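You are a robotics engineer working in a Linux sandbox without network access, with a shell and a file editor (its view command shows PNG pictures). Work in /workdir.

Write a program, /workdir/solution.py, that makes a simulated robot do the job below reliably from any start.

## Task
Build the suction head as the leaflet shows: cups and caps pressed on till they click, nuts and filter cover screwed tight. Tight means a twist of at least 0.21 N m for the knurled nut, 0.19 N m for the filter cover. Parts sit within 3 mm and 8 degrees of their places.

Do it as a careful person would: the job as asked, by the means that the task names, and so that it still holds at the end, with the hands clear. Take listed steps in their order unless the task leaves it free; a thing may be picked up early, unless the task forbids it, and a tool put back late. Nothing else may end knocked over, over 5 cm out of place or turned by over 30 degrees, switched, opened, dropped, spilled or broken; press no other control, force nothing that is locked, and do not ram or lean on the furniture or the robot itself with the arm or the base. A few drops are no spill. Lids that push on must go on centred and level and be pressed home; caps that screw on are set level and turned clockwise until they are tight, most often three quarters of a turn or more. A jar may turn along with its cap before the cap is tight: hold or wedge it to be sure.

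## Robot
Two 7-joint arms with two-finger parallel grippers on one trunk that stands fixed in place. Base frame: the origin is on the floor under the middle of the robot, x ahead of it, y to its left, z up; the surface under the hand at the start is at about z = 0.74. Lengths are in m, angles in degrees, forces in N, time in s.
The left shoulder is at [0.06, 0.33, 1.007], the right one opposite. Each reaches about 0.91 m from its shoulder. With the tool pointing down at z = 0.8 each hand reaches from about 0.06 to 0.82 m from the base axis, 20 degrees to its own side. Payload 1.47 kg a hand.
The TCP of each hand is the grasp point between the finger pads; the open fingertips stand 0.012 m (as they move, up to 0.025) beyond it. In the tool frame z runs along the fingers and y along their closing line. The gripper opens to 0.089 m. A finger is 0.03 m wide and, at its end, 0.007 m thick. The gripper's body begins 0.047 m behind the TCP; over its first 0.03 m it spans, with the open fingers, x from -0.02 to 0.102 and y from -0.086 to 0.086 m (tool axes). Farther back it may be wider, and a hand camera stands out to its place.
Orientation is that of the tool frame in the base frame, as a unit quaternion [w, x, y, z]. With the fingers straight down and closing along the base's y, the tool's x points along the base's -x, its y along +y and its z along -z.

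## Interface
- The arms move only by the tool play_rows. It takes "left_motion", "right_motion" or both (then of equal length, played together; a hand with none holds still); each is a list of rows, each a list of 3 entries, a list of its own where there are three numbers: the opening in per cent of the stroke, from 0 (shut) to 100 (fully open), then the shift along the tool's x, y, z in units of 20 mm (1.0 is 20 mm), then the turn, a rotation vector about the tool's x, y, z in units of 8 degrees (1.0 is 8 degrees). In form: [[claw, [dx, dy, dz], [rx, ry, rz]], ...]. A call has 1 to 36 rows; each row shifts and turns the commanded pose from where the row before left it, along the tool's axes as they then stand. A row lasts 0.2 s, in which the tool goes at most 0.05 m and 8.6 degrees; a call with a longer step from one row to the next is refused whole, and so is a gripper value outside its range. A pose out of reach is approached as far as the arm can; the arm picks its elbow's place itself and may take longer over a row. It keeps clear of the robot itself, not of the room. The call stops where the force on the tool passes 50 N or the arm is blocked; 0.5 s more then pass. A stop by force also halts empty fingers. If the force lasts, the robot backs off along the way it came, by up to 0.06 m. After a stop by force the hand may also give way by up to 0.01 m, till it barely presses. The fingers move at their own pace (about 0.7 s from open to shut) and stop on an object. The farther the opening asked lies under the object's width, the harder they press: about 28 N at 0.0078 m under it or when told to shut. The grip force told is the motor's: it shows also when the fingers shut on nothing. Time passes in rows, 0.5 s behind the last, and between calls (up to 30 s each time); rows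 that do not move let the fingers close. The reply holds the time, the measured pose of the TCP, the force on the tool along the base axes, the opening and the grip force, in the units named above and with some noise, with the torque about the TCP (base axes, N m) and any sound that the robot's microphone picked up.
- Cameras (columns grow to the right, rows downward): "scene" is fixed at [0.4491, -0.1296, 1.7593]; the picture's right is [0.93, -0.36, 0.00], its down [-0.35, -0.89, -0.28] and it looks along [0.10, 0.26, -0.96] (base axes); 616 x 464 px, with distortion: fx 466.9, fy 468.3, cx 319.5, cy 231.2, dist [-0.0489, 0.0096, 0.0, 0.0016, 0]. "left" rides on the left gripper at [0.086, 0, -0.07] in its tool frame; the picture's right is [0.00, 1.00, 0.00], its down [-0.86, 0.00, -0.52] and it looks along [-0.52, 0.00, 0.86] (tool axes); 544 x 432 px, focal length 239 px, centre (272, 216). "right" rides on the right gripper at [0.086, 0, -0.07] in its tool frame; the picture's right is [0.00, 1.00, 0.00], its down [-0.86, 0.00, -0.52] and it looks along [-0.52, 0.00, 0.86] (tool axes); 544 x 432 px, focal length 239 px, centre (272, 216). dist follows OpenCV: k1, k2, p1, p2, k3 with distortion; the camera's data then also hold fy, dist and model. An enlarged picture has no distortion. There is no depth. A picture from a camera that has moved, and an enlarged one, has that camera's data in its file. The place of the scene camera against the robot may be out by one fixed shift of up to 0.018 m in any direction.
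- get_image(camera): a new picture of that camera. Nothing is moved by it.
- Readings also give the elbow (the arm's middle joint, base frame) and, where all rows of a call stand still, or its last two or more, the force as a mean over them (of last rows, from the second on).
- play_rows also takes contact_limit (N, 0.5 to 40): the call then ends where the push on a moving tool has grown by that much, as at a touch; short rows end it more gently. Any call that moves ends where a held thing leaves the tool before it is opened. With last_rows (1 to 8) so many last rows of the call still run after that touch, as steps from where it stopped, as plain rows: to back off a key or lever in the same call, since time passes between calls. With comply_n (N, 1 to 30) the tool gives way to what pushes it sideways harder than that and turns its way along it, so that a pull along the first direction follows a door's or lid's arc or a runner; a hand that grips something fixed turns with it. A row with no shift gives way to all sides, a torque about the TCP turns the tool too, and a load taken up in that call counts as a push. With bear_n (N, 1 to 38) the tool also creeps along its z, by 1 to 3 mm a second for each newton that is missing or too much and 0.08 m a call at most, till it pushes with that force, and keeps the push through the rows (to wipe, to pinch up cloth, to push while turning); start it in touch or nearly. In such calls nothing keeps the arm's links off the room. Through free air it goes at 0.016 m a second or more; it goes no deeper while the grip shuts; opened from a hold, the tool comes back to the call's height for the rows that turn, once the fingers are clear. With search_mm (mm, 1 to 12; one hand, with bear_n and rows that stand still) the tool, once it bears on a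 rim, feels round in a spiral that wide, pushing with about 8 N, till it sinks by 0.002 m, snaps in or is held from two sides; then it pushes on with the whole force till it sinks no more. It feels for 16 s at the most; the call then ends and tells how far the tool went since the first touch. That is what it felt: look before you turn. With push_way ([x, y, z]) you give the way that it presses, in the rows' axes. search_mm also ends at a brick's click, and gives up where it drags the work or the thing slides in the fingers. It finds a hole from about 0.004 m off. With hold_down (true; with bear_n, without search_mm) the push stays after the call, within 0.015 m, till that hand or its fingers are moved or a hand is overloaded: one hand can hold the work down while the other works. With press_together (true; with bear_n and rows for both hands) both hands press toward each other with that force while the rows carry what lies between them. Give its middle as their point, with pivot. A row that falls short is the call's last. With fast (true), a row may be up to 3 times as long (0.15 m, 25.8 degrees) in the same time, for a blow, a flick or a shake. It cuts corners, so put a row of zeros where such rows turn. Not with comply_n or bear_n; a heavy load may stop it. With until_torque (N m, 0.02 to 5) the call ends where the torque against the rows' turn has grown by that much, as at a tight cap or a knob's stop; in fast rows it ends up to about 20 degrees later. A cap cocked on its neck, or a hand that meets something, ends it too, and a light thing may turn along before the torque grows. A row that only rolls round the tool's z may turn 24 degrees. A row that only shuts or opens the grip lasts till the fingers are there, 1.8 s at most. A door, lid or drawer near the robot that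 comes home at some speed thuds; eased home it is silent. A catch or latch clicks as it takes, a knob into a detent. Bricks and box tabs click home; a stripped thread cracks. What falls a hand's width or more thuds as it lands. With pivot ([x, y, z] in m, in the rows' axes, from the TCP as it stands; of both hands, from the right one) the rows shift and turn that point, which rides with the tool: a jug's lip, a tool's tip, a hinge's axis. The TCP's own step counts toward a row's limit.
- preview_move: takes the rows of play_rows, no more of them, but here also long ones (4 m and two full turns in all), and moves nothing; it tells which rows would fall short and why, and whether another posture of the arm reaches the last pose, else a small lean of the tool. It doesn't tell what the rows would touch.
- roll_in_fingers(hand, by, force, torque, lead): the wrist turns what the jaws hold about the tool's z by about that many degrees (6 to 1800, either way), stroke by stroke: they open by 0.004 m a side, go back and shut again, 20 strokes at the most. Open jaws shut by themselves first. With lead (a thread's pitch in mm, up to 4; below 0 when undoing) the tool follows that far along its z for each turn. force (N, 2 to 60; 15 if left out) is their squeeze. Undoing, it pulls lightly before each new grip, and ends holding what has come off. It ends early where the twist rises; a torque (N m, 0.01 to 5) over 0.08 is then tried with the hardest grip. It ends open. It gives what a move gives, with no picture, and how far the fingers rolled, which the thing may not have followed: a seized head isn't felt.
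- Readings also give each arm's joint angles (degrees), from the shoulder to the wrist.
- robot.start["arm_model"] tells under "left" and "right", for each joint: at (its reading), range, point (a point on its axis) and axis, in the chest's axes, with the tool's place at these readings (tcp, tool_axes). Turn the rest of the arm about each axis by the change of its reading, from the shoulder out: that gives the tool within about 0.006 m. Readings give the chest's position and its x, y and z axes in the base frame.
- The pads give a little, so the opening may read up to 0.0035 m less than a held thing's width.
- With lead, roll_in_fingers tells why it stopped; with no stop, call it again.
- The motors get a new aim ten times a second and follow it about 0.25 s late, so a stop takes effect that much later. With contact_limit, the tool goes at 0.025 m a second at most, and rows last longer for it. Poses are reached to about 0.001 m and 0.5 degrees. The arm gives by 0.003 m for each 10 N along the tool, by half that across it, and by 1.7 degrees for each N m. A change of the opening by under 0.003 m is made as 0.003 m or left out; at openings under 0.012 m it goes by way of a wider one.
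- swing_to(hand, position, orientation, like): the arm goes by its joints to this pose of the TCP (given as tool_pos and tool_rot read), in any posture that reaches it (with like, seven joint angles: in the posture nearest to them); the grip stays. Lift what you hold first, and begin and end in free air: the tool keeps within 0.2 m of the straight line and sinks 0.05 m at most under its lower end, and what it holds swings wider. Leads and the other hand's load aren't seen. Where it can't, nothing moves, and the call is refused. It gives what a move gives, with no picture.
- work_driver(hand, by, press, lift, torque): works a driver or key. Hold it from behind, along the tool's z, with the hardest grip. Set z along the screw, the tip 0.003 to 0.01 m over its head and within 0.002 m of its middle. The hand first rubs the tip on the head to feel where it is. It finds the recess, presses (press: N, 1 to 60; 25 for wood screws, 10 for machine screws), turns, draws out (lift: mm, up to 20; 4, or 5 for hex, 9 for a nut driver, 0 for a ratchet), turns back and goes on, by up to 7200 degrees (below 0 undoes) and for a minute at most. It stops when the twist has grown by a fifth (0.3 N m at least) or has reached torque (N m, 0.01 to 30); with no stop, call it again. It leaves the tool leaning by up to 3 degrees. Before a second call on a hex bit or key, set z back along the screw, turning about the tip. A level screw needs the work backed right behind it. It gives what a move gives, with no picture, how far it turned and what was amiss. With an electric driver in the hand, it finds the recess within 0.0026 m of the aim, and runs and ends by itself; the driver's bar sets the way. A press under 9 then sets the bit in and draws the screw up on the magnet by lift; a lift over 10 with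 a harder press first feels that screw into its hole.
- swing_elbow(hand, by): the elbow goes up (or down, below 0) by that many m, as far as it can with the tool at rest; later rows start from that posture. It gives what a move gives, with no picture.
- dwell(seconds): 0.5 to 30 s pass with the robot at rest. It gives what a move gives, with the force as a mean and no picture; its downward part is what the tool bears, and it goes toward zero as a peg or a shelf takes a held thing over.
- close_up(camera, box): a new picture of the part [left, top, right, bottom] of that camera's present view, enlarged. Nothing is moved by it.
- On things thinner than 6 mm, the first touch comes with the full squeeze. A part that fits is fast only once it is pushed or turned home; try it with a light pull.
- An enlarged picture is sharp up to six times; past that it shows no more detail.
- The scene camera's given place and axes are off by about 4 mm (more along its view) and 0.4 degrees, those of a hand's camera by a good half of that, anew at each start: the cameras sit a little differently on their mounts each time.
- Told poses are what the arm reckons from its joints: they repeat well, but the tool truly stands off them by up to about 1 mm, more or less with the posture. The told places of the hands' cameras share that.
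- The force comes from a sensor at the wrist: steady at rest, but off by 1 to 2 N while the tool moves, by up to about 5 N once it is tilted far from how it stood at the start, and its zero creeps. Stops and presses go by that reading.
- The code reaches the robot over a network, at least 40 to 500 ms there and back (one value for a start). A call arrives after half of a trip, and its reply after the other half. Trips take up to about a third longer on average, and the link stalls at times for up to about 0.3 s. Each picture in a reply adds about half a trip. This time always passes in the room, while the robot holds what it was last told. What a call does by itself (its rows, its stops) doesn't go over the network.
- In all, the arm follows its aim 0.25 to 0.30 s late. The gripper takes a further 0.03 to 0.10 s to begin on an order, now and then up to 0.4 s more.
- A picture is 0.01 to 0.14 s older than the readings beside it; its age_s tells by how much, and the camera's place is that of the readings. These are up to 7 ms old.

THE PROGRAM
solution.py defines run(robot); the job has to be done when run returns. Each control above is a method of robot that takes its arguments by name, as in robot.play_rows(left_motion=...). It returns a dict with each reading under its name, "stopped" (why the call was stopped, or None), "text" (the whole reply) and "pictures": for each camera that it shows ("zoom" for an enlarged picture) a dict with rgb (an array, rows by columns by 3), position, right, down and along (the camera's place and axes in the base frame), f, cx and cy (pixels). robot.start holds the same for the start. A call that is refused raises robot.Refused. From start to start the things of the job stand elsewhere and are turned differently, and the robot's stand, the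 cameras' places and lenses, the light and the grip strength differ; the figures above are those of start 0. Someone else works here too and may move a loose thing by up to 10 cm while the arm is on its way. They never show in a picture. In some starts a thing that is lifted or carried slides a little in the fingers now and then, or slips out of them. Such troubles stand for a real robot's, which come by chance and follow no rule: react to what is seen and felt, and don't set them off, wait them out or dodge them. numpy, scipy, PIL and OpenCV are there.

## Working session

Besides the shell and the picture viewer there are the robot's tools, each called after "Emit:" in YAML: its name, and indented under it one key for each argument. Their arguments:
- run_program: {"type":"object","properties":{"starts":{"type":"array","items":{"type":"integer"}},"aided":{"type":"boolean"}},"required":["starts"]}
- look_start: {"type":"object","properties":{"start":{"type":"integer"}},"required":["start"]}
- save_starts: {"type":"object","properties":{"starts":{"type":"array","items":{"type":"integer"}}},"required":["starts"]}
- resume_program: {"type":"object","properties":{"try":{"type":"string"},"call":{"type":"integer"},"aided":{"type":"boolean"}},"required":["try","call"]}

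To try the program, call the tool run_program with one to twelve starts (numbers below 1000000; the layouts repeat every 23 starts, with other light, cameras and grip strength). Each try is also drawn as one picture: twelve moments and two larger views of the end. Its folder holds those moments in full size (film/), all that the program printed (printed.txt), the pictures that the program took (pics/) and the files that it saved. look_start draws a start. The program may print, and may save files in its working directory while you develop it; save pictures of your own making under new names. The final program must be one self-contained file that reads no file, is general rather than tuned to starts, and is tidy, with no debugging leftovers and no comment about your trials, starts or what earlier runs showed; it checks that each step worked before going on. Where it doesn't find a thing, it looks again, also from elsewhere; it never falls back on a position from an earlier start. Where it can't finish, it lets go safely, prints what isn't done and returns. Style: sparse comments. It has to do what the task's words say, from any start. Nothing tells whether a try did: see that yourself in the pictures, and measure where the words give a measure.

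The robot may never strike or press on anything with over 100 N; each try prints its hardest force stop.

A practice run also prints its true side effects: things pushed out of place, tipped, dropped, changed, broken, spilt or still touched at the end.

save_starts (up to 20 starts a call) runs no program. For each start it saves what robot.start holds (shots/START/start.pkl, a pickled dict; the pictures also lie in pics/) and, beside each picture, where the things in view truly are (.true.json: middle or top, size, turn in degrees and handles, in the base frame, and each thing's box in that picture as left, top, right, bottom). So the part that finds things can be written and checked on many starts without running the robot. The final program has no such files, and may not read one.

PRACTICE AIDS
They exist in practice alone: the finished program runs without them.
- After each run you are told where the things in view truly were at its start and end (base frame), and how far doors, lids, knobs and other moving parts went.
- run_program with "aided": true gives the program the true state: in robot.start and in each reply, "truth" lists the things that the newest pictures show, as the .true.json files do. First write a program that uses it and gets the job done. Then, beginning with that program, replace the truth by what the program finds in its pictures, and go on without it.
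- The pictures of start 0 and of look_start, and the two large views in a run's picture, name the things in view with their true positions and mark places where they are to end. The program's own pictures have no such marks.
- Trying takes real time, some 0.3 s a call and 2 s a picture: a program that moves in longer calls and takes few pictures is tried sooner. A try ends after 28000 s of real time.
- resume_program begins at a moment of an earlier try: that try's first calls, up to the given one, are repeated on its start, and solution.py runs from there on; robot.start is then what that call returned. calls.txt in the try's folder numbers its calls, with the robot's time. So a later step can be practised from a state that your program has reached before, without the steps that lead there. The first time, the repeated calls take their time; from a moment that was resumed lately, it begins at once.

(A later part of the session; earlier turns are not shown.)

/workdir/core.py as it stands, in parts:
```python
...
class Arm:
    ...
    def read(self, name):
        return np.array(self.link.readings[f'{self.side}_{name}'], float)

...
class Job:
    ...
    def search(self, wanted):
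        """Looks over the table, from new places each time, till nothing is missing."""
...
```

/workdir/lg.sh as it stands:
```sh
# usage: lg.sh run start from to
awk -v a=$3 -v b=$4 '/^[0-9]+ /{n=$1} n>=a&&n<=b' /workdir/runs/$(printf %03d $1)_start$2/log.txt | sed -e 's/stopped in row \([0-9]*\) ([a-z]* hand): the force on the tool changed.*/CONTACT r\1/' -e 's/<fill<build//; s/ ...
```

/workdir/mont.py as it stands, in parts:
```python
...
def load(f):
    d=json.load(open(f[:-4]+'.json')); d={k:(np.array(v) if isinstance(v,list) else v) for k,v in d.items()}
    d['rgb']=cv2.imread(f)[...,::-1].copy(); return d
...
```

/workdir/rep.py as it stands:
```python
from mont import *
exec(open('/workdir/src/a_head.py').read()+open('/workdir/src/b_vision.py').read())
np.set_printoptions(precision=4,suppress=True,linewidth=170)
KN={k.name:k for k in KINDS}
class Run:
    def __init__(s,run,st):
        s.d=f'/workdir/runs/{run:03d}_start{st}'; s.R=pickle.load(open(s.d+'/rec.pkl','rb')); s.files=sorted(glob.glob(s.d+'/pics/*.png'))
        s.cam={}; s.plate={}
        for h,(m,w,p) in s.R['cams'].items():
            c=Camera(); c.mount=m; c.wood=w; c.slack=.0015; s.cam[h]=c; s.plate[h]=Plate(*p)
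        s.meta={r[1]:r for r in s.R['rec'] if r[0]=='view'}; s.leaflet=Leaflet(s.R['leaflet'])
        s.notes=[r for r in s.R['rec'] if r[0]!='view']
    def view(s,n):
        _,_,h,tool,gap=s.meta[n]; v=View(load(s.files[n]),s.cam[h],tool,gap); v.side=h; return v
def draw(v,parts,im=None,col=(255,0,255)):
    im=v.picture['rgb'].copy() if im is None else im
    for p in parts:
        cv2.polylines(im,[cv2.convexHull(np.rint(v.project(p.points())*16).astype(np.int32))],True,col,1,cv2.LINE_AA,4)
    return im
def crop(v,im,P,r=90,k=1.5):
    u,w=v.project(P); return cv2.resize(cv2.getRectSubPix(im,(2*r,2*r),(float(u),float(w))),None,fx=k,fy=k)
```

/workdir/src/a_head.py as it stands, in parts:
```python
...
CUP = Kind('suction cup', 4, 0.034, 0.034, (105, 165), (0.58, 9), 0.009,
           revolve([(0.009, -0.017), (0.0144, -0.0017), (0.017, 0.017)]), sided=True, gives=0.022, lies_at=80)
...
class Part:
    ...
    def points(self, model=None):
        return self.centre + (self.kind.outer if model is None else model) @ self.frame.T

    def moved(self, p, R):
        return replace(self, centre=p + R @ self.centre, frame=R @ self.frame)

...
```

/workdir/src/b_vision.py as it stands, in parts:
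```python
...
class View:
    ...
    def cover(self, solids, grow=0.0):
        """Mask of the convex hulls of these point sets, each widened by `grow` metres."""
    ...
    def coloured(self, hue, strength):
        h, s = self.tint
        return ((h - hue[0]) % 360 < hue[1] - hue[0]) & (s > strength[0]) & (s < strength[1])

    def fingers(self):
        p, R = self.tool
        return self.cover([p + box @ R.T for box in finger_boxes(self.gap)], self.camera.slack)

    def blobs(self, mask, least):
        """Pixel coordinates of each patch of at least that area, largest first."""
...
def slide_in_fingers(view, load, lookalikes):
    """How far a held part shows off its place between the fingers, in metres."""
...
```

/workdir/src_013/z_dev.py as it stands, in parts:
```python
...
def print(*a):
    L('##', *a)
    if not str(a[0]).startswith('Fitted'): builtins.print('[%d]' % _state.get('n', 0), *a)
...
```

View /workdir/view/a.png

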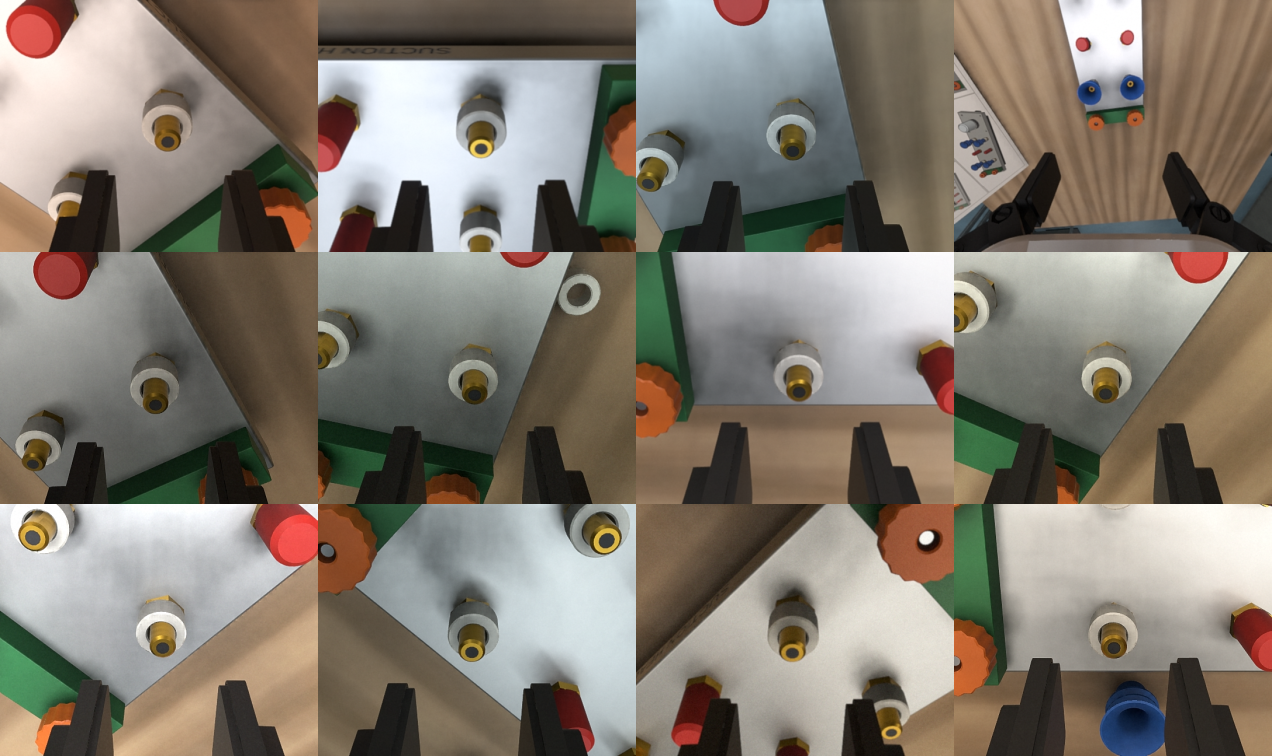

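```bash
cd /workdir && ls runs/019_start116/pics | wc -l; for k in "suction cup" "blanking cap" "knurled nut" "stop bar" "air filter"; do echo $k: $(grep -h "  slide $k" runs/019_start1*/log.txt | awk '{print $NF}'); done; grep -h "  turned" runs/019_start1*/log.txt | awk '{printf "%s/%s ",$2,$4}'; echo; cat > t6.py <<'EOF'
import re,glob,numpy as np
for f in sorted(glob.glob('runs/019_start1*/log.txt')):
    L=open(f).read().split('\n')
    for i,l in enumerate(L):
        if 'has not found its seat' in l:
            pos=lambda s:np.array(re.search(r'\[([^\]]*)\]',s).group(1).split(),float)
            F=lambda s:re.search(r'F (\[[^\]]*\]).* g (\S+)',s).groups()
            j=max(k for k in range(i) if 'go<insert' in L[k])
            sl=[x for x in L[j-3:j] if 'slide' in x]
            sn=next((x for x in L[i:i+25] if 'snap' in x),None)
            print(f[-11:-8],l.split()[3],sl and sl[0].split()[-1],'stop z %.4f'%pos(L[i-1])[2],F(L[i-1]),'->',((pos(L[i+1])-pos(L[j]))*1e3).round(1)[:2],'dz %.1f'%((pos(L[i+1])-pos(L[i-1]))[2]*1e3),F(L[i+1]), (re.search(r"\['(.*)",L[i+1]) or [0,''])[1][:60])
EOF
python t6.py
```

```text
590
suction cup: 1.3 6.7 12.2 4.9 -0.1 0.1 -0.6 0.8 -0.0 0.3 -0.2 0.3 0.4 0.1 0.6 1.1 0.7 0.3 0.8 0.7 0.7 0.3 0.0 0.4 0.3 0.1 0.3 0.4 0.4 -0.3 0.3 0.4 0.6 0.2 0.3 0.8 0.3 0.2 0.4 0.3 0.1 0.2
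blanking cap: 0.1 0.3 0.3 0.7 -0.2 0.1 0.4 0.2 0.6 -0.2 0.1 0.4 0.6 -0.0 0.2 0.2 0.5 0.2 -0.1 -0.2 -0.4
knurled nut: 0.4 0.4 0.0 0.7 1.1 -0.6 -0.2 0.2 0.2 0.7 -0.1 -0.4 0.2 0.0 -0.0 0.1 1.0 0.2 0.3 -0.1 1.1 1.2
stop bar: 0.6 -0.6 -0.3 0.2 -0.3 -0.3 -0.5 -0.2 -0.1 -0.2 -0.2
air filter: 0.1 0.6 0.1 0.8 -0.1 0.1 -0.3 -0.2 0.0 0.2
2173/0.320 2182/0.350 1160/0.340 2172/0.340 2181/0.410 1090/0.300 2180/0.330 2138/0.370 2172/0.390 2182/0.320 1030/0.350 2141/0.370 2183/0.320 2171/0.330 2131/0.330 1120/0.300 2183/0.320 2199/0.360 1070/0.300 2182/0.320 2144/0.330 1070/0.300 2181/0.380 2141/0.340 1160/0.290 2182/0.360 2142/0.350 1019/0.310 2129/0.420 2139/0.390 1160/0.320 
112 cup 1.3 stop z 0.8401 ('[0.4, 0.1, 0.7]', '0.0224') -> [-1.2 -1.6] dz -10.7 ('[-0.5, 0.3, 3.4]', '0.0315') the left tool went since the first touch: [-0.0009, -0.0016,
112 cup -0.1 stop z 0.8396 ('[-0.2, 0.2, 0.6]', '0.0311') -> [-4.5 -1.9] dz -12.2 ('[6.1, -6.8, 6.1]', '0.0315') the left tool went since the first touch: [-0.0048, -0.0017,
113 cap 0.3 stop z 0.8391 ('[0.4, 1.1, 0.3]', '0.0168') -> [0.  2.1] dz -20.7 ('[1.1, 0.5, 0.2]', '0.0168') the left tool went since the first touch: [0.0001, 0.0012, -
113 cup -0.6 stop z 0.8412 ('[-0.3, 0.3, 0.3]', '0.0227') -> [ 0.2 -0.3] dz -9.4 ('[-0.8, 0.0, 1.5]', '0.0333') the left tool went since the first touch: [-0.0007, -0.0001,
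113 cup 0.8 stop z 0.8419 ('[0.0, 0.3, 1.1]', '0.0227') -> [-1.9  1.6] dz -10.4 ('[0.1, -0.5, 2.0]', '0.0318') the right tool went since the first touch: [-0.0022, 0.0012,
115 cap 0.1 stop z 0.8384 ('[-0.6, -0.2, 0.7]', '0.0168') -> [-0.8 -0.4] dz -20.4 ('[-0.3, -0.4, 0.7]', '0.0168') the left tool went since the first touch: [-0.0008, 0.0002, 
115 cup -0.2 stop z 0.8433 ('[0.1, 0.5, 0.9]', '0.0222') -> [0.4 0.1] dz -9.0 ('[-0.3, 0.0, 1.2]', '0.0324') the right tool went since the first touch: [-0.0003, -0.0007
116 cap 0.6 stop z 0.8382 ('[-0.9, -0.2, 0.4]', '0.0163') -> [-0.4 -0.4] dz -20.1 ('[-0.5, -0.1, 0.2]', '0.0163') the left tool went since the first touch: [-0.0003, 0.0002, 
116 cup 0.6 stop z 0.8400 ('[-0.1, 0.2, 0.7]', '0.0221') -> [ 0.7 -0.3] dz -9.1 ('[-0.6, 0.0, 1.1]', '0.032') the left tool went since the first touch: [0.0001, -0.0003, 
116 cup 0.7 stop z 0.8401 ('[-0.1, 0.4, -0.9]', '0.032') -> [-4.  -3.3] dz -9.6 ('[5.1, 5.9, 6.0]', '0.0317') the right tool went since the first touch: [-0.0044, -0.0032
116 filter 0.8 stop z 0.8468 ('[0.1, 0.0, -0.9]', '0.0227') -> [-0.3 -0.5] dz -19.5 ('[0.7, 0.4, -0.3]', '0.0227') the right tool went since the first touch: [-0.0002, -0.0003
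117 cup 0.8 stop z 0.8428 ('[-0.8, -0.1, 0.2]', '0.0226') -> [ 1.  -2.3] dz -9.7 ('[-1.4, 0.3, 2.2]', '0.0314') the left tool went since the first touch: [0.0006, -0.0012, 
117 cup 0.7 stop z 0.8399 ('[-0.4, -0.2, 0.6]', '0.0233') -> [-0.2 -0.1] dz -8.9 ('[-1.4, 0.4, 1.0]', '0.0329') the left tool went since the first touch: [-0.001, 0.0004, -
117 cup 0.7 stop z 0.8402 ('[-0.4, -0.5, 0.7]', '0.0229') -> [-0.7 -0.3] dz -9.2 ('[-0.4, 0.6, 1.1]', '0.0326') the left tool went since the first touch: [-0.0014, 0.0004, 
119 cap 0.4 stop z 0.8391 ('[0.2, 0.5, 0.8]', '0.0165') -> [0.4 0.2] dz -19.9 ('[-0.3, 0.9, 1.8]', '0.0165') the left tool went since the first touch: [-0.0003, 0.0003, 
119 cap 0.6 stop z 0.8391 ('[-0.6, 1.0, 0.8]', '0.0165') -> [-0.2  0.4] dz -20.6 ('[-0.4, 0.7, 0.7]', '0.0165') the left tool went since the first touch: [-0.0003, 0.0002, 
120 ring [] stop z 0.8304 ('[-1.5, -0.1, -0.3]', '0.0194') -> [ 0.  -0.4] dz -20.4 ('[-1.4, -0.1, 0.2]', '0.0194') the left tool went since the first touch: [-0.0005, 0.0004, 
120 cup 0.3 stop z 0.8401 ('[-0.9, -0.2, 0.5]', '0.0223') -> [0.  0.2] dz -8.8 ('[-1.1, 0.1, 1.0]', '0.032') the left tool went since the first touch: [-0.0005, -0.0001,
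120 cup 0.4 stop z 0.8378 ('[-0.4, -0.5, 0.3]', '0.0324') -> [ 0.3 -0.8] dz -10.5 ('[-1.6, -0.5, 10.2]', '0.0317') the right tool went since the first touch: [-0.0003, -0.0008
121 cup 0.3 stop z 0.8413 ('[0.9, -0.2, 0.5]', '0.0223') -> [0.2 1.1] dz -8.5 ('[0.0, -1.1, 1.6]', '0.0328') the right tool went since the first touch: [-0.0006, 0.0003,
121 cup 0.6 stop z 0.8385 ('[0.5, -0.2, -0.3]', '0.0317') -> [-0.1  0.5] dz -6.7 ('[0.4, -0.5, 1.2]', '0.0317') the right tool went since the first touch: [-0.0007, 0.0002,
122 cup 0.8 stop z 0.8402 ('[0.4, -0.3, 0.7]', '0.0216') -> [1.5 1.9] dz -9.9 ('[-1.1, 0.0, 2.6]', '0.0317') the left tool went since the first touch: [0.0008, 0.0024, -
122 cup 0.3 stop z 0.8394 ('[0.7, 0.4, 1.2]', '0.0221') -> [0.1 0.6] dz -8.7 ('[0.2, 0.2, 2.2]', '0.0319') the right tool went since the first touch: [-0.0007, 0.0001,
123 cap -0.4 stop z 0.8384 ('[-0.8, -0.3, -0.5]', '0.0164') -> [-0.9  0.6] dz -20.2 ('[-0.5, -0.6, -0.4]', '0.0164') the left tool went since the first touch: [-0.0005, 0.0002, 
123 cup 0.4 stop z 0.8412 ('[-0.2, -0.7, -0.3]', '0.0228') -> [1.6 0.7] dz -8.6 ('[-1.1, -0.8, 0.5]', '0.0328') the left tool went since the first touch: [0.0002, 0.001, -0
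123 cup 0.3 stop z 0.8403 ('[-0.2, -0.4, -0.4]', '0.0224') -> [-0.5 -0.4] dz -9.0 ('[-0.6, 0.0, 0.5]', '0.0324') the left tool went since the first touch: [-0.0015, 0.0005, 
```

```bash
cd /workdir && ls runs/019_start116/pics | sort | sed -n '1,4p;140,146p'; cat > t7.py <<'EOF'
from rep import *
R=Run(19,112); T=[]
for n in [n for n in R.notes if n[0]=='held' and n[3][0]=='suction cup']:
    v=R.view(n[1]); load=Part(CUP,n[3][1],n[3][2]); p=load.moved(*v.tool)
    T.append(cv2.resize(draw(v,[p]),(408,324),interpolation=cv2.INTER_AREA))
while len(T)<6: T.append(T[0]*0)
cv2.imwrite('view/a.png',np.vstack([np.hstack(T[i:i+3]) for i in (0,3)])[...,::-1])
EOF
python t7.py; sh lg.sh 19 112 392 460 150 | grep -E "plan|slide|grip<take|lift<take|swing|##" | cut -c1-140
```

```text
000_left.json
000_left.png
000_right.json
000_right.png
1145_right.png
1148_right.json
1148_right.png
1151_right.json
1151_right.png
1155_left.json
1155_left.png
## Fitted: suction cup.
 plan ('left', 'cup [0.5037 0.0165 0.757 ] up1.0 d0.9', array([0.5037, 0.0165, 0.774 ]), 'toolz', array([ 0., 0., -1.]), 'cost 0.0') True 0.
395 t856 l swing<swing_over<travel<approach [0.5031 0.0166 0.8338] F [0.3, 0.2, 0.8] Tz 0.0 g 0.0886 0.0 [33, 23, 2, 110, -2, 47, -144] 
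 plan ('left', 'cup [0.5036 0.0167 0.757 ] up1.0 d0.2', array([0.5036, 0.0167, 0.774 ]), 'toolz', array([ 0., 0., -1.]), 'cost -0.5') True 0
399 t860 l grip<take [0.5032 0.0167 0.8155] F [-0.1, 0.0, 0.6] Tz 0.0 g 0.0455 0.0 
401 t864 l grip<take [0.5035 0.0165 0.7754] F [-0.5, 0.7, 3.2] Tz 0.0 g 0.0227 28.2 
402 t866 l move<lift<take [0.5034 0.0168 0.8345] F [0.2, 0.4, 0.4] Tz -0.01 g 0.0227 28.3 
403 t867 l swing<swing_over<travel<insert [0.6194 0.1341 0.8755] F [0.2, 0.0, 0.6] Tz 0.0 g 0.0227 28.2 [18, 28, 2, 94, -1, 58, -160] 
 slide suction cup 6.7
## Setback: the suction cup has slid in the fingers.
406 t871 l swing<swing_over<travel<put_down [0.4759 0.0496 0.8357] F [-0.2, 0.1, 0.4] Tz 0.0 g 0.0227 27.4 [31, 16, 3, 120, -1, 44, -145] 
 plan ('left', 'cup [0.476 0.0502 0.757 ] up1.0 d10.0', array([0.476 , 0.0502, 0.774 ]), 'toolz', array([ 0., 0., -1.]), 'cost -0.5') True 0
 plan ('left', 'cup [0.4761 0.05 0.757 ] up1.0 d0.2', array([0.4761, 0.05 , 0.774 ]), 'toolz', array([ 0., 0., -1.]), 'cost -0.5') True 0.1s
417 t886 l grip<take [0.4753 0.0497 0.8156] F [0.1, 0.0, 0.7] Tz 0.0 g 0.0469 0.0 
419 t890 l grip<take [0.4764 0.05 0.7755] F [-0.1, 0.6, 3.0] Tz 0.0 g 0.0227 27.8 
420 t891 l move<lift<take [0.4755 0.0502 0.8338] F [-0.1, 0.1, 0.2] Tz 0.0 g 0.0227 27.7 
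421 t893 l swing<swing_over<travel<insert [0.6188 0.134 0.8758] F [0.1, -0.2, 0.4] Tz 0.0 g 0.0227 28.1 [17, 28, 3, 94, -1, 58, -160] 
 slide suction cup 12.2
## Setback: the suction cup has slid in the fingers.
424 t897 l swing<swing_over<travel<put_down [0.4762 0.0496 0.8355] F [0.1, 0.1, 0.3] Tz 0.0 g 0.0227 27.9 [31, 16, 3, 120, -1, 44, -145] 
 plan ('left', 'cup [0.4752 0.0495 0.757 ] up1.0 d10.0', array([0.4752, 0.0495, 0.774 ]), 'toolz', array([ 0., 0., -1.]), 'cost -0.5') True 
 plan ('left', 'cup [0.4752 0.0492 0.757 ] up1.0 d0.3', array([0.4752, 0.0492, 0.774 ]), 'toolz', array([ 0., 0., -1.]), 'cost -0.5') True 0
435 t913 l grip<take [0.4749 0.0494 0.8159] F [-0.1, 0.2, 0.3] Tz 0.0 g 0.0458 0.0 
437 t918 l grip<take [0.4757 0.0495 0.7757] F [-0.3, 0.6, 2.9] Tz 0.01 g 0.0227 27.9 
438 t919 l move<lift<take [0.4751 0.0495 0.8347] F [-0.3, 0.2, 0.6] Tz 0.01 g 0.0227 27.4 
439 t921 l swing<swing_over<travel<insert [0.6203 0.1344 0.8752] F [-0.2, -0.1, 0.2] Tz 0.0 g 0.0227 28.0 [19, 29, 0, 94, 0, 58, -161] 
 slide suction cup 4.9
## Setback: the suction cup has slid in the fingers.
442 t924 l swing<swing_over<travel<put_down [0.4749 0.0498 0.8353] F [0.5, 0.2, 0.4] Tz 0.0 g 0.0227 27.7 [32, 16, 2, 120, -1, 44, -145] 
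 plan ('left', 'cup [0.4753 0.0502 0.757 ] up1.0 d10.0', array([0.4753, 0.0502, 0.774 ]), 'toolz', array([ 0., 0., -1.]), 'cost -0.5') True 
 plan ('left', 'cup [0.4757 0.0502 0.757 ] up1.0 d0.3', array([0.4757, 0.0502, 0.774 ]), 'toolz', array([ 0., 0., -1.]), 'cost -0.5') True 0
453 t939 l grip<take [0.4752 0.0499 0.8159] F [-0.3, -0.1, 0.7] Tz 0.0 g 0.0455 0.1 
455 t943 l grip<take [0.4755 0.0497 0.7755] F [-0.3, 0.9, 2.7] Tz 0.0 g 0.0227 28.1 
456 t944 l move<lift<take [0.4754 0.0504 0.8337] F [0.1, 0.1, 0.6] Tz -0.01 g 0.0224 27.9 
457 t946 l swing<swing_over<travel<insert [0.6198 0.1348 0.8756] F [-0.2, 0.6, 0.4] Tz 0.01 g 0.0227 28.1 [18, 28, 2, 94, -1, 58, -160] 
```

View /workdir/view/a.png

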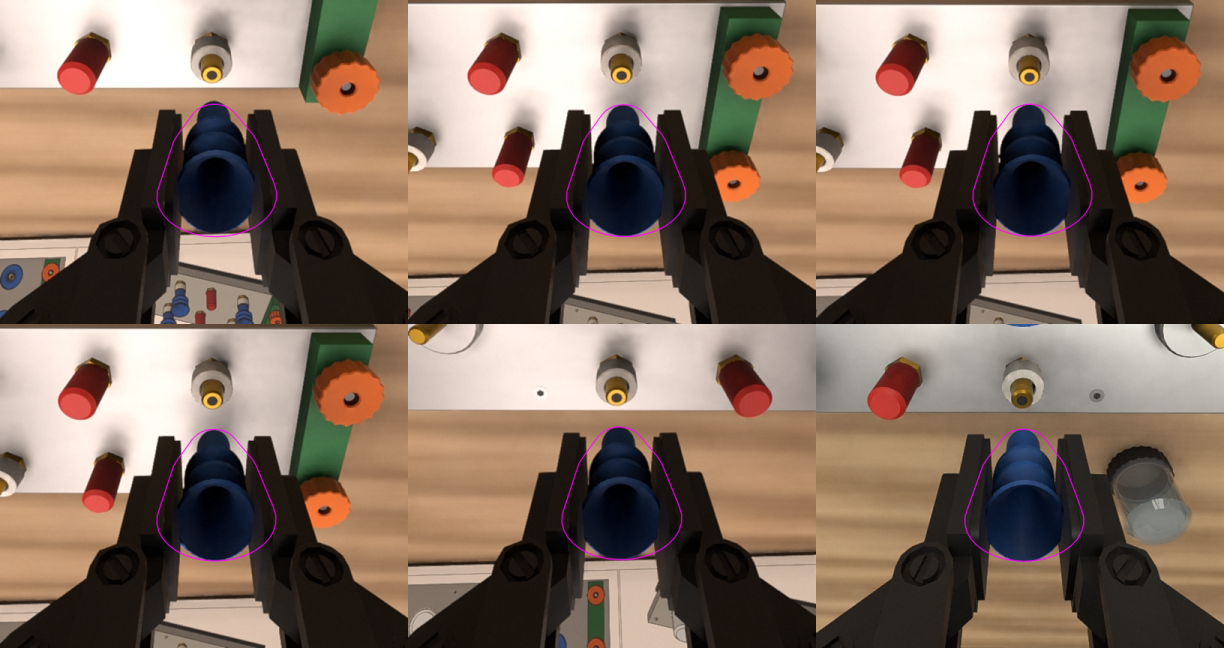

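```bash
cd /workdir && sed -i "s#s.files=sorted(glob.glob(s.d+'/pics/\*.png'))#s.files=sorted(glob.glob(s.d+'/pics/*.png'),key=lambda f:(int(f.split('/')[-1].split('_')[0]),f))#" rep.py && cat > t7.py <<'EOF'
from rep import *
T=[]
for run,st,ks in ((19,112,(1,2,3)),(13,106,range(9)),(19,117,(0,))):
  R=Run(run,st)
  for i,n in enumerate([n for n in R.notes if n[0]=='held' and n[3][0]=='suction cup']):
    v=R.view(n[1]); load=Part(CUP,n[3][1],n[3][2]); p=load.moved(*v.tool); s=slide_in_fingers(v,load,[])
    if i not in ks or st==106 and abs(s)<.002: continue
    hidden=v.fingers()|~v.cover([p.points()],.012); m=v.coloured(CUP.hue,CUP.strength)&~hidden
    im=draw(v,[p]); im2=im.copy(); im2[m]=(0,200,0); im2[hidden]//=2; print(st,i,s, [len(b) for b in v.blobs(m,50)])
    T.append(np.vstack([crop(v,im,p.centre,130,.95),crop(v,im2,p.centre,130,.95)]))
cv2.imwrite('view/a.png',np.hstack(T)[...,::-1])
EOF
python t7.py
```

```text
112 1 -5.432716735920273e-05 [10768]
112 2 -0.00015490230816023187 [10756]
112 3 -0.00014279414234430465 [10711]
106 2 0.013347547963576512 [13271]
117 0 0.0007831963565149702 [10088]
```

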